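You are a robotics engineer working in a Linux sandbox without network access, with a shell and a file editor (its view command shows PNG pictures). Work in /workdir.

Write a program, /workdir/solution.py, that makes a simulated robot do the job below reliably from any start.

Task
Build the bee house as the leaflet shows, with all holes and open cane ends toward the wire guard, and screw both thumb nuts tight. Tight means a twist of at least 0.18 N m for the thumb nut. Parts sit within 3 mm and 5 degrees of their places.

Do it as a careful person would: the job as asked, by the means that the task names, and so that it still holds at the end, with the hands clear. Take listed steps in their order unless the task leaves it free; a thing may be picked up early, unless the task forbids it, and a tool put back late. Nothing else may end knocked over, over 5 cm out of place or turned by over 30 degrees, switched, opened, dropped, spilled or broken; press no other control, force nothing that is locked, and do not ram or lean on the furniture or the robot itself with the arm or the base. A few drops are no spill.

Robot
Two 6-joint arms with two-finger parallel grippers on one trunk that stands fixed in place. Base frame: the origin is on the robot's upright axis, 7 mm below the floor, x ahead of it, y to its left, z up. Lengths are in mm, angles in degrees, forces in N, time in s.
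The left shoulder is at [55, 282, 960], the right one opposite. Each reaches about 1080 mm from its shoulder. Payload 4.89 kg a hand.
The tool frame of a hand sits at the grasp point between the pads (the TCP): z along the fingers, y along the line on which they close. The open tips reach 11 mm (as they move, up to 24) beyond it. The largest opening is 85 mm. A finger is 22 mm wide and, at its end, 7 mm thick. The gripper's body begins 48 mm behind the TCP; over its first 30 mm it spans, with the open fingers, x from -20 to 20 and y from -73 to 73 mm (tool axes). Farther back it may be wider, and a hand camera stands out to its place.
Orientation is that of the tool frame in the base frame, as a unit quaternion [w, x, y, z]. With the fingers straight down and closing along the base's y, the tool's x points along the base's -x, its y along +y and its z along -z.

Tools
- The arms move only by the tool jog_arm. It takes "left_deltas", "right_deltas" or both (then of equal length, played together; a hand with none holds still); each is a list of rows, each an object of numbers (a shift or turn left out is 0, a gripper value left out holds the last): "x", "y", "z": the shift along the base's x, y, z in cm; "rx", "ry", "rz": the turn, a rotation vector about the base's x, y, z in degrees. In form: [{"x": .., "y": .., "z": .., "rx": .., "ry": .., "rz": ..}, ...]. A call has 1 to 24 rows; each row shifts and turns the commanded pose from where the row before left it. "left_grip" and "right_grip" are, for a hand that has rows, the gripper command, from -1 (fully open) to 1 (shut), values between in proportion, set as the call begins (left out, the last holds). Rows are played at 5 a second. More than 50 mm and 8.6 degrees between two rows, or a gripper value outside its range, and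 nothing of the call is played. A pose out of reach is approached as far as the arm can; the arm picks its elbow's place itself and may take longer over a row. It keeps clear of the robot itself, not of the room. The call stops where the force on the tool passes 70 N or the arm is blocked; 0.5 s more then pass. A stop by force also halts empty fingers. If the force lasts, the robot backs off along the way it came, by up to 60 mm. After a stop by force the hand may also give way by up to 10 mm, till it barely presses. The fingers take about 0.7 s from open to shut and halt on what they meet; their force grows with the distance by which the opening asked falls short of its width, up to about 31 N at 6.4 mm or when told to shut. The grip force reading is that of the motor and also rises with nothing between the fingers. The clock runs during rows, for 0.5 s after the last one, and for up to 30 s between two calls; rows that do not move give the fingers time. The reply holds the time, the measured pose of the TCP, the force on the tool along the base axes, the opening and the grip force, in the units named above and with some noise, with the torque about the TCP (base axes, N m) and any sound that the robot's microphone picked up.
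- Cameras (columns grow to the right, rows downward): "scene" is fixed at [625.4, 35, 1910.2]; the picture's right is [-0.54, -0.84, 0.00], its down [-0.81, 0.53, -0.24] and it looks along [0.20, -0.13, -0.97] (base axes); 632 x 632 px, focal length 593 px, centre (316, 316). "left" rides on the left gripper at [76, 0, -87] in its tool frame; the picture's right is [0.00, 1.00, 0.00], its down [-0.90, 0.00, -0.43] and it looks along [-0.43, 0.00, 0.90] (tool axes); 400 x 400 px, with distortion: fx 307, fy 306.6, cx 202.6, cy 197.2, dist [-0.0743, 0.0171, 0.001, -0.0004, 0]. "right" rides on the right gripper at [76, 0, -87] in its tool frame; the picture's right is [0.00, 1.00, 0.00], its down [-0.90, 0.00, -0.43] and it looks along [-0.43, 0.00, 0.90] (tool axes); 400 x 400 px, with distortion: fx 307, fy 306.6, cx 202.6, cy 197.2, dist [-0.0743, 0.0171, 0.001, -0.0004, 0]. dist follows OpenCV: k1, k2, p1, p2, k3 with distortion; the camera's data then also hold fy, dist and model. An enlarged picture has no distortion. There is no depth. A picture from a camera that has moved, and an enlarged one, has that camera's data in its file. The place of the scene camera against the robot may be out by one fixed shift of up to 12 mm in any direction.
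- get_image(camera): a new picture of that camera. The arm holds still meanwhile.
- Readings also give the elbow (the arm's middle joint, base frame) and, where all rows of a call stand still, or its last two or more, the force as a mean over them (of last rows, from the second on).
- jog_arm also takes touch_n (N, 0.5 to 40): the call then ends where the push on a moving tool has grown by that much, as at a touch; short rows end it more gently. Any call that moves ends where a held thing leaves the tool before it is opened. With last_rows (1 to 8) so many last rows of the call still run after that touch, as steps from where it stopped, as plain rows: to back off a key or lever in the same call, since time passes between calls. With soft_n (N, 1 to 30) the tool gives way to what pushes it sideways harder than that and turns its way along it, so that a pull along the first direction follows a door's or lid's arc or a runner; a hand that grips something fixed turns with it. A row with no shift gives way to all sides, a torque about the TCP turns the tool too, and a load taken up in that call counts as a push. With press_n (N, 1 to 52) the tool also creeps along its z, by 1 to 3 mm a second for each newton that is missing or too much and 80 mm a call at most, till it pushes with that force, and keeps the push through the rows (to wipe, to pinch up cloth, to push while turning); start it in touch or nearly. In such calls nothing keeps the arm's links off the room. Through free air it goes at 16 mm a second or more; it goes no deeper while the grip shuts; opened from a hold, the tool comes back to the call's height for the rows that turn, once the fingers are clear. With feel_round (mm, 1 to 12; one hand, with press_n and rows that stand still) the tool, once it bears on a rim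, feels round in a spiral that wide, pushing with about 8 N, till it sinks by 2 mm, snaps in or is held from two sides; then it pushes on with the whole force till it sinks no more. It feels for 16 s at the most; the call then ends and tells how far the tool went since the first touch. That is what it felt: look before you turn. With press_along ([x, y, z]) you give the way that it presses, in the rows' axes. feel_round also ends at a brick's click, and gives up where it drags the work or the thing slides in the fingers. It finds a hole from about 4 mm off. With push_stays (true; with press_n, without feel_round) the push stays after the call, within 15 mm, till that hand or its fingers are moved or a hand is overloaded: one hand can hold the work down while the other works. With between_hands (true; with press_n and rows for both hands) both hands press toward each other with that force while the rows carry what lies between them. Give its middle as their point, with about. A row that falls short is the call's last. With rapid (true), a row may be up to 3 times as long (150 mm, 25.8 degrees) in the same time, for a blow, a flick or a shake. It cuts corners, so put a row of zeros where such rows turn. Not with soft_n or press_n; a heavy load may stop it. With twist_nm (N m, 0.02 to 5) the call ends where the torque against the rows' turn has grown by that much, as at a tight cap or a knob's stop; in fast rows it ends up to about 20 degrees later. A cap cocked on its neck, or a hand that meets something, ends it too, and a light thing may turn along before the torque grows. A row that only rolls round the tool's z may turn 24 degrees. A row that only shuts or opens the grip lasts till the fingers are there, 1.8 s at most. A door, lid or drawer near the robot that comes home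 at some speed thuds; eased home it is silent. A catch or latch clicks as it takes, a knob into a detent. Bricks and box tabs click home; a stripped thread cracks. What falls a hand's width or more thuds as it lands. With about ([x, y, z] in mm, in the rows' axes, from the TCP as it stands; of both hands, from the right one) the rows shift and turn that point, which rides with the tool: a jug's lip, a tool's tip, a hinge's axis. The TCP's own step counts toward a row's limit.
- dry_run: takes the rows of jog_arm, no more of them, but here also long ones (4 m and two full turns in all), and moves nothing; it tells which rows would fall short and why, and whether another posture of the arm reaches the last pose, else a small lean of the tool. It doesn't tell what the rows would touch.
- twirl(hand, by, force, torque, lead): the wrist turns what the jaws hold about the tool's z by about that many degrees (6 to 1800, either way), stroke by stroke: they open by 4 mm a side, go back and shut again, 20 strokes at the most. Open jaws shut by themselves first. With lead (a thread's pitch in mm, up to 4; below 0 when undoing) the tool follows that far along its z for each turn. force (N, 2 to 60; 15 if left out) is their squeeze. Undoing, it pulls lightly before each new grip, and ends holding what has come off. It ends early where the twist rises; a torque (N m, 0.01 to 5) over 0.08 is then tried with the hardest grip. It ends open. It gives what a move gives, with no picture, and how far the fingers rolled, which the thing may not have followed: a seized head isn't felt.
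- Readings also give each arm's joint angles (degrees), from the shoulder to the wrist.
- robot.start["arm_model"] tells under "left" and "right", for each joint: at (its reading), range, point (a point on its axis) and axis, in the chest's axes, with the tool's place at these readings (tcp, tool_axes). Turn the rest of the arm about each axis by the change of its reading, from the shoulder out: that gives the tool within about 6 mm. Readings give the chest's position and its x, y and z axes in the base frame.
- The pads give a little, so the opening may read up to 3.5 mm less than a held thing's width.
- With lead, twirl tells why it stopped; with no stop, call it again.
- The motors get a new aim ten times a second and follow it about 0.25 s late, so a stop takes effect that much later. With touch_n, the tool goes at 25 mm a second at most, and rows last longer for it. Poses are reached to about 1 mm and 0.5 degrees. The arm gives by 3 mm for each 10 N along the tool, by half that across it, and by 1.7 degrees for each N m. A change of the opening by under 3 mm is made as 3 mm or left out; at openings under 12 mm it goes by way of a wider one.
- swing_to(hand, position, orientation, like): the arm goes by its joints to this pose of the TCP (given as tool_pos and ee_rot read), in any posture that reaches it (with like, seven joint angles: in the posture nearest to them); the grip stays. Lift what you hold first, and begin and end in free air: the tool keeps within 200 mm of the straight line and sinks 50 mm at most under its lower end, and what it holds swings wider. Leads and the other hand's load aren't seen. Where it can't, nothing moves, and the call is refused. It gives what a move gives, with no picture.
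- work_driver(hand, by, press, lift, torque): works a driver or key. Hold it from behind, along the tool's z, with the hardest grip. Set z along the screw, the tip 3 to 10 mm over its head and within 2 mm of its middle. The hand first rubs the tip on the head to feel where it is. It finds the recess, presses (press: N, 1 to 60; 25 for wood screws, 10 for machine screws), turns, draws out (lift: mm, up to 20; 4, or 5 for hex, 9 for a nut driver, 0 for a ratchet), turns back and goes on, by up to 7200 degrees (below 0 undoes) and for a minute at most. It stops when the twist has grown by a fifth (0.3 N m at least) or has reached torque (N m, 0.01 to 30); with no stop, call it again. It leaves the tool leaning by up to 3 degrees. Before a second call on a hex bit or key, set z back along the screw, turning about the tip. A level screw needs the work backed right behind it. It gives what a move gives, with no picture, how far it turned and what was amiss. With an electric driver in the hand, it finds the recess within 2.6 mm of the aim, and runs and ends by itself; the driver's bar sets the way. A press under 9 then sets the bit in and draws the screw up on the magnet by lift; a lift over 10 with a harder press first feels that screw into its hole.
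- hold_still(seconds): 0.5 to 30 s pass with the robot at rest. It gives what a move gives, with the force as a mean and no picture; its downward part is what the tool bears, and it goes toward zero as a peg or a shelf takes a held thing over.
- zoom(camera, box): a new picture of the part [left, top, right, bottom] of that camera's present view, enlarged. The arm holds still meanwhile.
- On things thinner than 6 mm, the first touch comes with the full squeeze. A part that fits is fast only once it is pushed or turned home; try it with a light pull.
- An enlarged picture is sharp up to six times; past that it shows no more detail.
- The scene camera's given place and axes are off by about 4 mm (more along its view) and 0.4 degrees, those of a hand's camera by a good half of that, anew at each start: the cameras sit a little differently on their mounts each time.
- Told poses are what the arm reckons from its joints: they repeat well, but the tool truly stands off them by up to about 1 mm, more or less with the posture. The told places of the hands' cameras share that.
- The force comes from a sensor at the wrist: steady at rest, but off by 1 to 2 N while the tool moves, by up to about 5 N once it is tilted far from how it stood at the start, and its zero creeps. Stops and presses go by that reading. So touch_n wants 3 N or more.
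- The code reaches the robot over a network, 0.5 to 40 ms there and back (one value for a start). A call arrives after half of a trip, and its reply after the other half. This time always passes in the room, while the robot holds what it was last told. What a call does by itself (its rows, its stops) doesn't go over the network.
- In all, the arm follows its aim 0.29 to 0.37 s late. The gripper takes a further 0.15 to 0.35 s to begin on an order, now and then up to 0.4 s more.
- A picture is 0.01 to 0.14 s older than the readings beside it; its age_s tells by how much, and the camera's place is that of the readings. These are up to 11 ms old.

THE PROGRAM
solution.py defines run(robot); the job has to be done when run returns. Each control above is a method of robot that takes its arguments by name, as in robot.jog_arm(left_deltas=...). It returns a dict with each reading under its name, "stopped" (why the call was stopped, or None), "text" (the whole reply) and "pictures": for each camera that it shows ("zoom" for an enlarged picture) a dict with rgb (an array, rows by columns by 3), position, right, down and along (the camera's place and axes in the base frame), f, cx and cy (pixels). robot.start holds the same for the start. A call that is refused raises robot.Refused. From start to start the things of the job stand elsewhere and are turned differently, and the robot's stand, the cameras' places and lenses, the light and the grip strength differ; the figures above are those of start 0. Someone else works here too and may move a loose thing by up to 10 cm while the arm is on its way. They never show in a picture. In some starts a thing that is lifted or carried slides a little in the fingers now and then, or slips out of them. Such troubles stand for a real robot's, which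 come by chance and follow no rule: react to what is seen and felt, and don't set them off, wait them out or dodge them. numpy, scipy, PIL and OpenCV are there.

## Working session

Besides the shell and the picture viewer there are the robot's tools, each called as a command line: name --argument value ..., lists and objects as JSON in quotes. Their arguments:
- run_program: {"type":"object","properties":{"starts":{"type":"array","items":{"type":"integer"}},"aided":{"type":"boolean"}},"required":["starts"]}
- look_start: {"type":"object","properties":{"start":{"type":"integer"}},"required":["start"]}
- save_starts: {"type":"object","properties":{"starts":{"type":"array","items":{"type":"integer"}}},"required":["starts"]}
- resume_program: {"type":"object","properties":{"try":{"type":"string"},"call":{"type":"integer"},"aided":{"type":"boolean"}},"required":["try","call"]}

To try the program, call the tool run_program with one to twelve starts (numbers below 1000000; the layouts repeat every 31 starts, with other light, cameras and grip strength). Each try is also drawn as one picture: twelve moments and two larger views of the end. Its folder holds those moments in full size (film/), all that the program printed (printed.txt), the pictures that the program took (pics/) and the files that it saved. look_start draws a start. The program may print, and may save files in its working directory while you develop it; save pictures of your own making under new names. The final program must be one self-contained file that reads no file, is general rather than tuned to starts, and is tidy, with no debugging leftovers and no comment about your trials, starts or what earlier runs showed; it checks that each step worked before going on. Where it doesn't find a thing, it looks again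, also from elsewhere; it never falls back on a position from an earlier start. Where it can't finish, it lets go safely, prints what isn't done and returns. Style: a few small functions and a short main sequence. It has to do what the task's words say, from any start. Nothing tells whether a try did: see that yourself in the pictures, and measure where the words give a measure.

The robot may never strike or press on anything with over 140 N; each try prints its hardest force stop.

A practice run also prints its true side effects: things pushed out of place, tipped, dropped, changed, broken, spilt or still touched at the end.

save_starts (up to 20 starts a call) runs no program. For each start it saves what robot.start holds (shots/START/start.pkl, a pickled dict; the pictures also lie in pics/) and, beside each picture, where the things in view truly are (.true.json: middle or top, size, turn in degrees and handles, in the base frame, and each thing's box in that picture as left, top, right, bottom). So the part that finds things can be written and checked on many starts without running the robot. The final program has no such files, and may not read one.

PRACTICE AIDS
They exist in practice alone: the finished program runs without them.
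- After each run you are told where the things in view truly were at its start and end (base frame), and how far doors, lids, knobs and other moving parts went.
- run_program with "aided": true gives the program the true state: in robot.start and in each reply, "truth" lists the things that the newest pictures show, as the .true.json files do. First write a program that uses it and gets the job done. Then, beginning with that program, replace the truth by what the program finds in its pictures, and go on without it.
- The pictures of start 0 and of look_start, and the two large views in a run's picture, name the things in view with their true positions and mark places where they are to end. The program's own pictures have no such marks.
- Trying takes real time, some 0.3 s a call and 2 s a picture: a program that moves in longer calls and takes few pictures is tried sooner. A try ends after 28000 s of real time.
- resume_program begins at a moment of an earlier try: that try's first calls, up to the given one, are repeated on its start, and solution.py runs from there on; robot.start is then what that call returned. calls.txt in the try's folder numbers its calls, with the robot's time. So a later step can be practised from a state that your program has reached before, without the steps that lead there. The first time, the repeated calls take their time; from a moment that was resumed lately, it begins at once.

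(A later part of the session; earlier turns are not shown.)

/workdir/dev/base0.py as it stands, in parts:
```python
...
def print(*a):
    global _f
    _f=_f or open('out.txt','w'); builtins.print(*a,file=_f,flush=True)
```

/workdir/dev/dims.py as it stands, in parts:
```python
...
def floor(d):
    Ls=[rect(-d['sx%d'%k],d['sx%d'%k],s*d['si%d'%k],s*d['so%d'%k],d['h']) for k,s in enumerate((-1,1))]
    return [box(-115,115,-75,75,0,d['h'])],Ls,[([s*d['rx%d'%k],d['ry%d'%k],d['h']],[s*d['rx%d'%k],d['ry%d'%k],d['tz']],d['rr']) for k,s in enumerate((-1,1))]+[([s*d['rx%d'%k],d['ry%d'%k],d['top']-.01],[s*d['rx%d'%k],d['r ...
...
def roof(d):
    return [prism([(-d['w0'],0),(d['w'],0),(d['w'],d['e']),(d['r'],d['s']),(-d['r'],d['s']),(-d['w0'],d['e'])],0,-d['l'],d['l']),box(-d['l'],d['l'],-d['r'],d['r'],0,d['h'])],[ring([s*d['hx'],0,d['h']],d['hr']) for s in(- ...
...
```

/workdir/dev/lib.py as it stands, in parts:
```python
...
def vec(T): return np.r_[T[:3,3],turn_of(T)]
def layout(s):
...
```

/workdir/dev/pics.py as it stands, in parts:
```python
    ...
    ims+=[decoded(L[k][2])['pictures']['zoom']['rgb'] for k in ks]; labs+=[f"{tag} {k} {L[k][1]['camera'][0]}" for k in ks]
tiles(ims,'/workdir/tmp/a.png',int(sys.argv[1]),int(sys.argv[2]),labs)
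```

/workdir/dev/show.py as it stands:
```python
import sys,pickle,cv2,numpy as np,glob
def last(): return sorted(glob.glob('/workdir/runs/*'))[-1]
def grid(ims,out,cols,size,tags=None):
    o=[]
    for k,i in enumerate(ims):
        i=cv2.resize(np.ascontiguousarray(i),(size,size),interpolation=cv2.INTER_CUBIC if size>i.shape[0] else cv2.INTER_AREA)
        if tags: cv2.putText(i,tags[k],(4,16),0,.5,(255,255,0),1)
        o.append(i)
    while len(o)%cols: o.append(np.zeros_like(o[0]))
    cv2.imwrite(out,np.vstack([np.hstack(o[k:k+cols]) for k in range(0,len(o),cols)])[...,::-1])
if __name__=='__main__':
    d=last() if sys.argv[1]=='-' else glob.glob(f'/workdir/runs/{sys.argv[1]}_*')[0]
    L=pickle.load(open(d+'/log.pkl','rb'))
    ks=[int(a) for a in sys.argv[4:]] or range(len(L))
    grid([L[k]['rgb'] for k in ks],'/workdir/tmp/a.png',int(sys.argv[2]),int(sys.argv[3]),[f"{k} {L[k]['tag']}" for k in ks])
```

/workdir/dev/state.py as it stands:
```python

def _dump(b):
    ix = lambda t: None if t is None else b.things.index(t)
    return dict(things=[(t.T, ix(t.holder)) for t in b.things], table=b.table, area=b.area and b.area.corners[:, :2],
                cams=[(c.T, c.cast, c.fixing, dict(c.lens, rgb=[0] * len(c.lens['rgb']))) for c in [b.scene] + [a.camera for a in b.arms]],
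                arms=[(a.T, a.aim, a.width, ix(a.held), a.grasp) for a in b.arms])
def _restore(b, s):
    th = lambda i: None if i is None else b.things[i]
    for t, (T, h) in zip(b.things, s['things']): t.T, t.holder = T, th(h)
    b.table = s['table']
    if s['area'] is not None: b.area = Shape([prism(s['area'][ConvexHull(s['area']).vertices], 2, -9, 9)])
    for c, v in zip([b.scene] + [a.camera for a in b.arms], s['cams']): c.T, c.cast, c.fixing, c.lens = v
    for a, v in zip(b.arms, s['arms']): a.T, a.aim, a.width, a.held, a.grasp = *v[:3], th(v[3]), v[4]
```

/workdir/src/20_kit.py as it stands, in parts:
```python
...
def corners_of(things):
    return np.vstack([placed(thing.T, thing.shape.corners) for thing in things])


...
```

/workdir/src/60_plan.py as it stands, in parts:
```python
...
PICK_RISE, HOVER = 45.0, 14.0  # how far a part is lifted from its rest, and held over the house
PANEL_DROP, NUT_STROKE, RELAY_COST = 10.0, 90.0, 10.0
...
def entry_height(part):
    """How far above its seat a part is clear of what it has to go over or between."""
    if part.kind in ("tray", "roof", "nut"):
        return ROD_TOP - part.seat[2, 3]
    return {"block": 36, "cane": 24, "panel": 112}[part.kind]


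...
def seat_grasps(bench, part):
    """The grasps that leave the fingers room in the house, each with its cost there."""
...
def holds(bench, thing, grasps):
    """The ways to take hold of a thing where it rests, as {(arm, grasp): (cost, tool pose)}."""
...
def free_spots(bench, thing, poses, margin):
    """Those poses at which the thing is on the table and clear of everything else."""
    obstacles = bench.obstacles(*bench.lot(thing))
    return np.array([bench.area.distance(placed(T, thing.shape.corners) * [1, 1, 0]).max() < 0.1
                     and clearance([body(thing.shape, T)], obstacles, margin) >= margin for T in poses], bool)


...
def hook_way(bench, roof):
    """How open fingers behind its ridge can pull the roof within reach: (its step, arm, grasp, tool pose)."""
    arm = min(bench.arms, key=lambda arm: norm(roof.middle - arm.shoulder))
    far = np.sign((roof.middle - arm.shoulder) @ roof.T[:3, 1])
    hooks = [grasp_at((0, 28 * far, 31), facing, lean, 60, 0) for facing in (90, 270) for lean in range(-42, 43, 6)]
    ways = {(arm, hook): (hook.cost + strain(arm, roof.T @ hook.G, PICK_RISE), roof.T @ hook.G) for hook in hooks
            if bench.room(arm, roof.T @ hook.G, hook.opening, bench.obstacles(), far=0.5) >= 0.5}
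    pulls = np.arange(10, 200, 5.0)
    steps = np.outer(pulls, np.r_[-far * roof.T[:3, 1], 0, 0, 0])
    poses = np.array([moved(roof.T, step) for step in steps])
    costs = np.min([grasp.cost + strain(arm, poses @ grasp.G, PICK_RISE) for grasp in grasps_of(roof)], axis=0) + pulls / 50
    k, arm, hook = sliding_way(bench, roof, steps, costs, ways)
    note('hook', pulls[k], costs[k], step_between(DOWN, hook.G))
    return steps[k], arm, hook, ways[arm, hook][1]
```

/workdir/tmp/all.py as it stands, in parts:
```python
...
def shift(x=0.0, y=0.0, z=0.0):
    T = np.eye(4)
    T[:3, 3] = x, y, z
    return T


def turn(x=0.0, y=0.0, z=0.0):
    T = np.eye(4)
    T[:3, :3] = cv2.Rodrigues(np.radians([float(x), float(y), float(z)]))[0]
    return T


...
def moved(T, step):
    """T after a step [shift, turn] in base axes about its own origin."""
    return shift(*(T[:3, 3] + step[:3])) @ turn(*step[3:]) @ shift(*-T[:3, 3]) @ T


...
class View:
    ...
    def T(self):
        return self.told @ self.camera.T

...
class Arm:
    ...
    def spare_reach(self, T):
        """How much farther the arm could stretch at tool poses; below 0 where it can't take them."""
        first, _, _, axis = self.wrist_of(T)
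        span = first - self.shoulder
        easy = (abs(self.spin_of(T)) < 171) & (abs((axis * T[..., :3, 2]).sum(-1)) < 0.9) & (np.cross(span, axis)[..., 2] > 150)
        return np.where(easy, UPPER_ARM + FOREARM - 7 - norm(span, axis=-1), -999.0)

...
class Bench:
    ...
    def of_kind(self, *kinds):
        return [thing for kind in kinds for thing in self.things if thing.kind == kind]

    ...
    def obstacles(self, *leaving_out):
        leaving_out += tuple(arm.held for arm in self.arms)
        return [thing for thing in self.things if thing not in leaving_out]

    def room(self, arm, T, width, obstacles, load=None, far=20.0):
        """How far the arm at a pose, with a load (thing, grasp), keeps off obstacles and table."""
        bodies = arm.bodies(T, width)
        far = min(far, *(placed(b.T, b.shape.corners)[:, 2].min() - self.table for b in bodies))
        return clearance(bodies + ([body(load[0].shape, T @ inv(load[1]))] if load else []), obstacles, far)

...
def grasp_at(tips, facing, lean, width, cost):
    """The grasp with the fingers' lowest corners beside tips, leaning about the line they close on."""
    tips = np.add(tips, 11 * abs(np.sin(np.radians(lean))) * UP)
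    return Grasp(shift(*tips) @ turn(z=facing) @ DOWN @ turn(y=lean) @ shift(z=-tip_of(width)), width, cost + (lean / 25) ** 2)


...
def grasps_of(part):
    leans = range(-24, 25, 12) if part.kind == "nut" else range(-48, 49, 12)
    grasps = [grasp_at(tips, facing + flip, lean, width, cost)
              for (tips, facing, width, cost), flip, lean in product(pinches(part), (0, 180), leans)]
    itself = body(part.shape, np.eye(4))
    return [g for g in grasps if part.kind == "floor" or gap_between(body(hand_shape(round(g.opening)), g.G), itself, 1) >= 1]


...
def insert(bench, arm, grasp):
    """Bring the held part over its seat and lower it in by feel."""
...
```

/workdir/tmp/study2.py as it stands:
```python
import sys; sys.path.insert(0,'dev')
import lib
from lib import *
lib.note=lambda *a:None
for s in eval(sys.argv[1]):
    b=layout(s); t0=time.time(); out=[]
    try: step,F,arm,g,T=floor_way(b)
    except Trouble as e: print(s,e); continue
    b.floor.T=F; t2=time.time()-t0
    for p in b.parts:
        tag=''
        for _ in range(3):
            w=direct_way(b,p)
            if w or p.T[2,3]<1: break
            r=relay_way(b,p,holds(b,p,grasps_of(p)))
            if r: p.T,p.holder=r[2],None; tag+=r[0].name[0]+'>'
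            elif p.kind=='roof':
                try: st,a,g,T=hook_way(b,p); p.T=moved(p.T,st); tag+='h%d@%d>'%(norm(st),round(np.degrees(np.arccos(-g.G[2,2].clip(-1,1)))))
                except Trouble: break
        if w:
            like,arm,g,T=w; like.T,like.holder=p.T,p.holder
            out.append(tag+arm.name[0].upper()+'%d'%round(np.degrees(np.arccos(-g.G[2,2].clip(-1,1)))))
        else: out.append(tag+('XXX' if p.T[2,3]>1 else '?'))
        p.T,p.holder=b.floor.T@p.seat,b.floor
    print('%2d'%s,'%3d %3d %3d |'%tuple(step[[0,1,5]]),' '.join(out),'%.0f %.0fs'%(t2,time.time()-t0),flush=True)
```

```bash
cd /workdir && cat > tmp/g.py <<'EOF'
import sys; sys.path.insert(0,'dev')
import lib
from lib import *
lib.note=lambda *a:None
ims=[]
for s in (4,8,9,10,29,15):
    b=layout(s); roof=b.of_kind('roof')[0]; arm=b.arms[1]
    im=np.full((400,700,3),255,'u1')
    for t in b.things:
        c=corners_of([t])[:,:2]; c=c[ConvexHull(c).vertices]
        cv2.polylines(im,[np.c_[350-c[:,1]/2.2,(1350-c[:,0])/2.2].astype('i4')],True,(255,0,0) if t is roof else (0,0,255) if t is b.floor else (0,0,0))
    cv2.putText(im,str(s),(5,20),0,.7,(0,0,0)); ims.append(im)
    far = np.sign((roof.middle - arm.shoulder) @ roof.T[:3, 1])
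    print(s,vec(roof.T),'best pinch',max((round(float(min(arm.spare_reach(roof.T@g.G),arm.spare_reach(shift(z=45)@roof.T@g.G)))),) for g in grasps_of(roof)), 'floor',vec(b.floor.T))
    for f in (90,270):
        print('   ',[(l,round(float(arm.spare_reach(shift(z=45)@roof.T@h.G))),round(float(b.room(arm,roof.T@h.G,64,b.obstacles(),far=5)),1)) for l in (-42,-30,-18,0,18,30,42) for h in [grasp_at((0,28*far,31),f,l,60,0)]])
cv2.imwrite('tmp/a.png',np.vstack([np.hstack(ims[k:k+2]) for k in (0,2,4)])[...,::-1])
EOF
export OMP_NUM_THREADS=1; python tmp/g.py
```

```text
4 [1029.83 -363.19  742.85   -0.      0.    -77.57] best pinch (-41,) floor [ 942.   -41.   742.7   -0.    -0.  -106. ]
    [(-42, 70, -2.1), (-30, 37, -0.9), (-18, -8, -0.2), (0, -88, 2.0), (18, -175, 2.8), (30, -232, 3.0), (42, -286, 5.0)]
    [(-42, -286, 5.0), (-30, -232, 3.0), (-18, -175, 2.8), (0, -88, 2.0), (18, -8, -0.2), (30, 37, -0.9), (42, 70, -2.1)]
8 [ 992.98 -323.41  739.85    0.     -0.    -77.87] best pinch (-15,) floor [920.  -38.  739.7   0.    0.  -67. ]
    [(-42, 105, -2.1), (-30, 71, -0.9), (-18, 26, -0.2), (0, -55, 2.0), (18, -142, 2.8), (30, -200, 3.0), (42, -254, 5.0)]
    [(-42, -999, 5.0), (-30, -200, 3.0), (-18, -142, 2.8), (0, -55, 2.0), (18, 26, -0.2), (30, 71, -0.9), (42, 105, -2.1)]
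9 [1034.2  -255.75  736.25    0.      0.    -80.09] best pinch (-76,) floor [904.   -1.  736.7   0.    0.  -78. ]
    [(-42, 54, -2.1), (-30, 21, -0.9), (-18, -24, -0.2), (0, -104, 2.0), (18, -192, 2.8), (30, -250, 3.0), (42, -305, 5.0)]
    [(-42, -999, 5.0), (-30, -999, 3.0), (-18, -999, 2.8), (0, -999, 2.0), (18, -999, -0.2), (30, -999, -0.9), (42, -999, -2.1)]
10 [ 990.17 -304.82  744.25    0.     -0.    -71.67] best pinch (-1,) floor [915.   -6.  744.7   0.    0.  -78. ]
    [(-42, 104, -2.1), (-30, 71, -0.9), (-18, 26, -0.2), (0, -54, 2.0), (18, -141, 2.8), (30, -197, 3.0), (42, -251, -0.2)]
    [(-42, -251, -0.2), (-30, -197, 3.0), (-18, -141, 2.8), (0, -54, 2.0), (18, 26, -0.2), (30, 71, -0.9), (42, 104, -2.1)]
29 [ 982.61 -392.84  748.     -0.      0.    -92.97] best pinch (-7,) floor [ 912.  -111.   748.7    0.     0.    95. ]
    [(-42, 119, -2.1), (-30, 85, -0.9), (-18, 40, -0.2), (0, -41, 2.0), (18, -129, 2.8), (30, -187, 3.0), (42, -241, 5.0)]
    [(-42, -999, 5.0), (-30, -999, 3.0), (-18, -999, 2.8), (0, -999, 2.0), (18, -999, -0.2), (30, -999, -0.9), (42, -999, -2.1)]
15 [ 999.71 -195.05  740.25    0.     -0.    -77.03] best pinch (-55,) floor [ 919.    35.   740.7   -0.    -0.  -162. ]
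    [(-42, 76, -2.1), (-30, 43, -0.9), (-18, -2, -0.2), (0, -83, 2.0), (18, -171, 2.8), (30, -229, 3.0), (42, -284, -6.6)]
    [(-42, -999, -6.6), (-30, -999, 3.0), (-18, -999, 2.8), (0, -999, 2.0), (18, -999, -0.2), (30, -999, -0.9), (42, -999, -2.1)]
```

View /workdir/tmp/a.png

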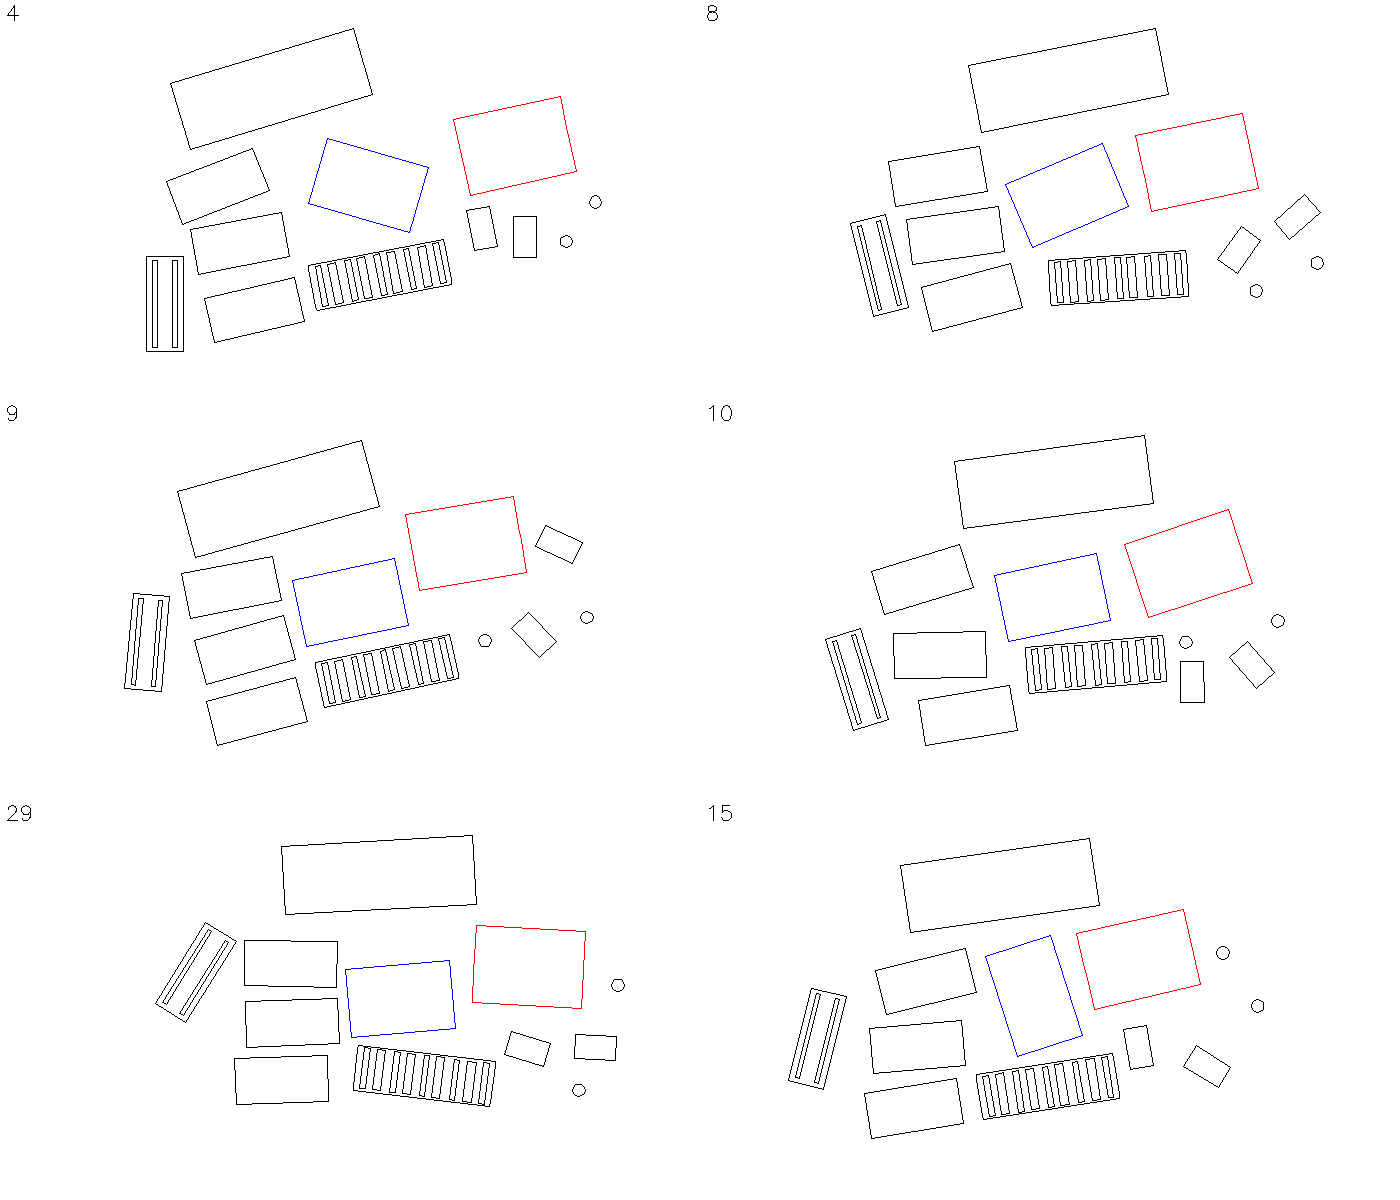

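```bash
cd /workdir && sed -i 's/(0, 28 \* far, 31)/(0, 34 * far, 29)/' src/60_plan.py && cat > tmp/g.py <<'EOF'
import sys; sys.path.insert(0,'dev')
import lib
from lib import *
lib.note=lambda *a:None
for s in (15,17):
    b=layout(s); floor=b.floor
    steps = np.array(list(product(range(-88, 34, 11), range(-88, 89, 11), [0], [0], [0], np.arange(-90, 91, 6).repeat(2))), float)
    poses = np.array([moved(floor.T, step) @ turn(z=180 * k) for k, step in enumerate(steps)])
    ok = free_spots(b, floor, poses, 3) | ~steps.any(1); steps,poses=steps[ok],poses[ok]
    ok=np.array([free_spots(b,floor,[moved(floor.T,p*st) for p in (.25,.5,.75)],3).all() for st in steps]); steps,poses=steps[ok],poses[ok]
    def spare(part):
        sw=np.linspace(-.5,.5,3)*NUT_STROKE if part.kind=='nut' else [0]
        return np.max([np.min([arm.spare_reach(shift(z=z)@poses@(part.seat@turn(z=w)@g.G)) for w in sw for z in (0,entry_height(part)+HOVER)],0) for arm in b.arms for g in seat_grasps(b,part)],0)
    S=np.array([spare(p) for p in b.parts]).T.round().astype(int)
    print(s,len(steps),len(holds(b,floor,grasps_of(floor))))
    for k in [*np.flatnonzero(~steps.any(1)),*np.argsort(-S.min(1))[:10]]: print(steps[k,[0,1,5]],S[k])
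EOF
export OMP_NUM_THREADS=1; python tmp/g.py > tmp/o1 & python tmp/study2.py "(4,8,9,10,29)"; wait; cat tmp/o1
```

```text
 4 -44   0  24 | R24 R12 R12 L24 R12 R24 R12 r>R12 R24 R12 R12 R12 R12 l>R12 L24 L48 h79@24>R36 R24 R12 9 17s
 8   0   0   0 | R24 R12 R12 L24 R12 R24 R24 R12 R24 R12 R24 R12 R24 R12 L24 L48 h45@18>r>L36 R24 R24 8 15s
 9 -33   0   0 | L24 R12 R36 L24 R12 R12 R12 r>R12 L24 R12 L12 R12 R12 l>R12 L24 L36 h94@30>R36 R24 R12 7 16s
10 -11  22   0 | R24 R12 r>R12 L24 L12 R24 R24 r>R12 L24 L12 L12 R24 R24 l>R12 L24 L48 h35@18>r>L24 r>L12 R24 7 17s
29 -33 -22 -12 | R24 R12 R12 L24 R12 R12 R12 R12 R24 R12 R12 R12 R12 l>R12 L36 l>R36 h29@18>R12 R12 R12 8 16s
15 620 204
[0. 0. 0.] [173  75 137 162  50  80 110 139 162  43  68  93 117 141 154 158 145 -58  64]
[0. 0. 0.] [173 137  75 162 139 110  80  50 162 141 117  93  68  43 158 154 145  64 -58]
[-33.  33.  -6.] [197  94 162 190  70 102 135 167 190  62  89 116 142 169 211 170 172 -12 123]
[-33.  33.  -6.] [197 162  94 190 167 135 102  70 190 169 142 116  89  62 170 211 172 123 -12]
[-33.  22.  -6.] [195 159  92 187 164 132 100  68 187 166 140 113  87  60 176 206 166 117 -16]
[-33.  22.  -6.] [195  92 159 187  68 100 132 164 187  60  87 113 140 166 206 176 166 -16 117]
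[-33.  33. -12.] [176 142  71 173 150 116  82  48 173 151 124  96  68  40 166 221 187 138 -18]
[-33.  33. -12.] [176  71 142 173  48  82 116 150 173  40  68  96 124 151 221 166 187 -18 138]
[-11.   0.  18.] [206 135 178 187 111 133 154 173 187 106 124 142 158 174 168 148 159 -20  77]
[-11.   0.  18.] [206 178 135 187 173 154 133 111 187 174 158 142 124 106 148 168 159  77 -20]
[-33.  22. -12.] [174  70 140 171  46  80 114 148 171  38  66  94 121 149 216 172 181 -21 133]
[-33.  22. -12.] [174 140  70 171 148 114  80  46 171 149 121  94  66  38 172 216 181 133 -21]
17 1248 132
[0. 0. 0.] [ 85  51 -21  88  66  32  -3 -38  88  67  39  10 -18 -48 187 216 202 118 -53]
[0. 0. 0.] [ 85 -21  51  88 -38  -3  32  66  88 -48 -18  10  39  67 216 187 202 -53 118]
[-22. -33.  72.] [214 205 212 192 187 192 195 197 192 185 189 193 195 196 122  46  85  31  61]
[-22. -33.  72.] [214 212 205 192 197 195 192 187 192 196 195 193 189 185  46 122  85  61  31]
[-22. -44.  72.] [209 208 202 187 192 191 188 184 187 191 191 189 186 182  49 127  89  55  29]
[-22. -44.  72.] [209 202 208 187 184 188 191 192 187 182 186 189 191 191 127  49  89  29  55]
[-22. -11.  54.] [241 219 183 221 211 195 178 160 221 212 199 185 171 155  87 124 105  81  25]
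[-22. -11.  54.] [241 183 219 221 160 178 195 211 221 155 171 185 199 212 124  87 105  25  81]
[-22. -33.  78.] [209 207 209 187 189 192 194 193 187 188 191 192 193 192  25 111  69  43  50]
[-22. -33.  78.] [209 209 207 187 193 194 192 189 187 192 193 192 191 188 111  25  69  50  43]
[-11. -22.  72.] [209 206 197 187 191 188 184 179 187 190 188 186 182 177  31 107  70  57  22]
[-11. -22.  72.] [209 197 206 187 179 184 188 191 187 177 182 186 188 190 107  31  70  22  57]
```

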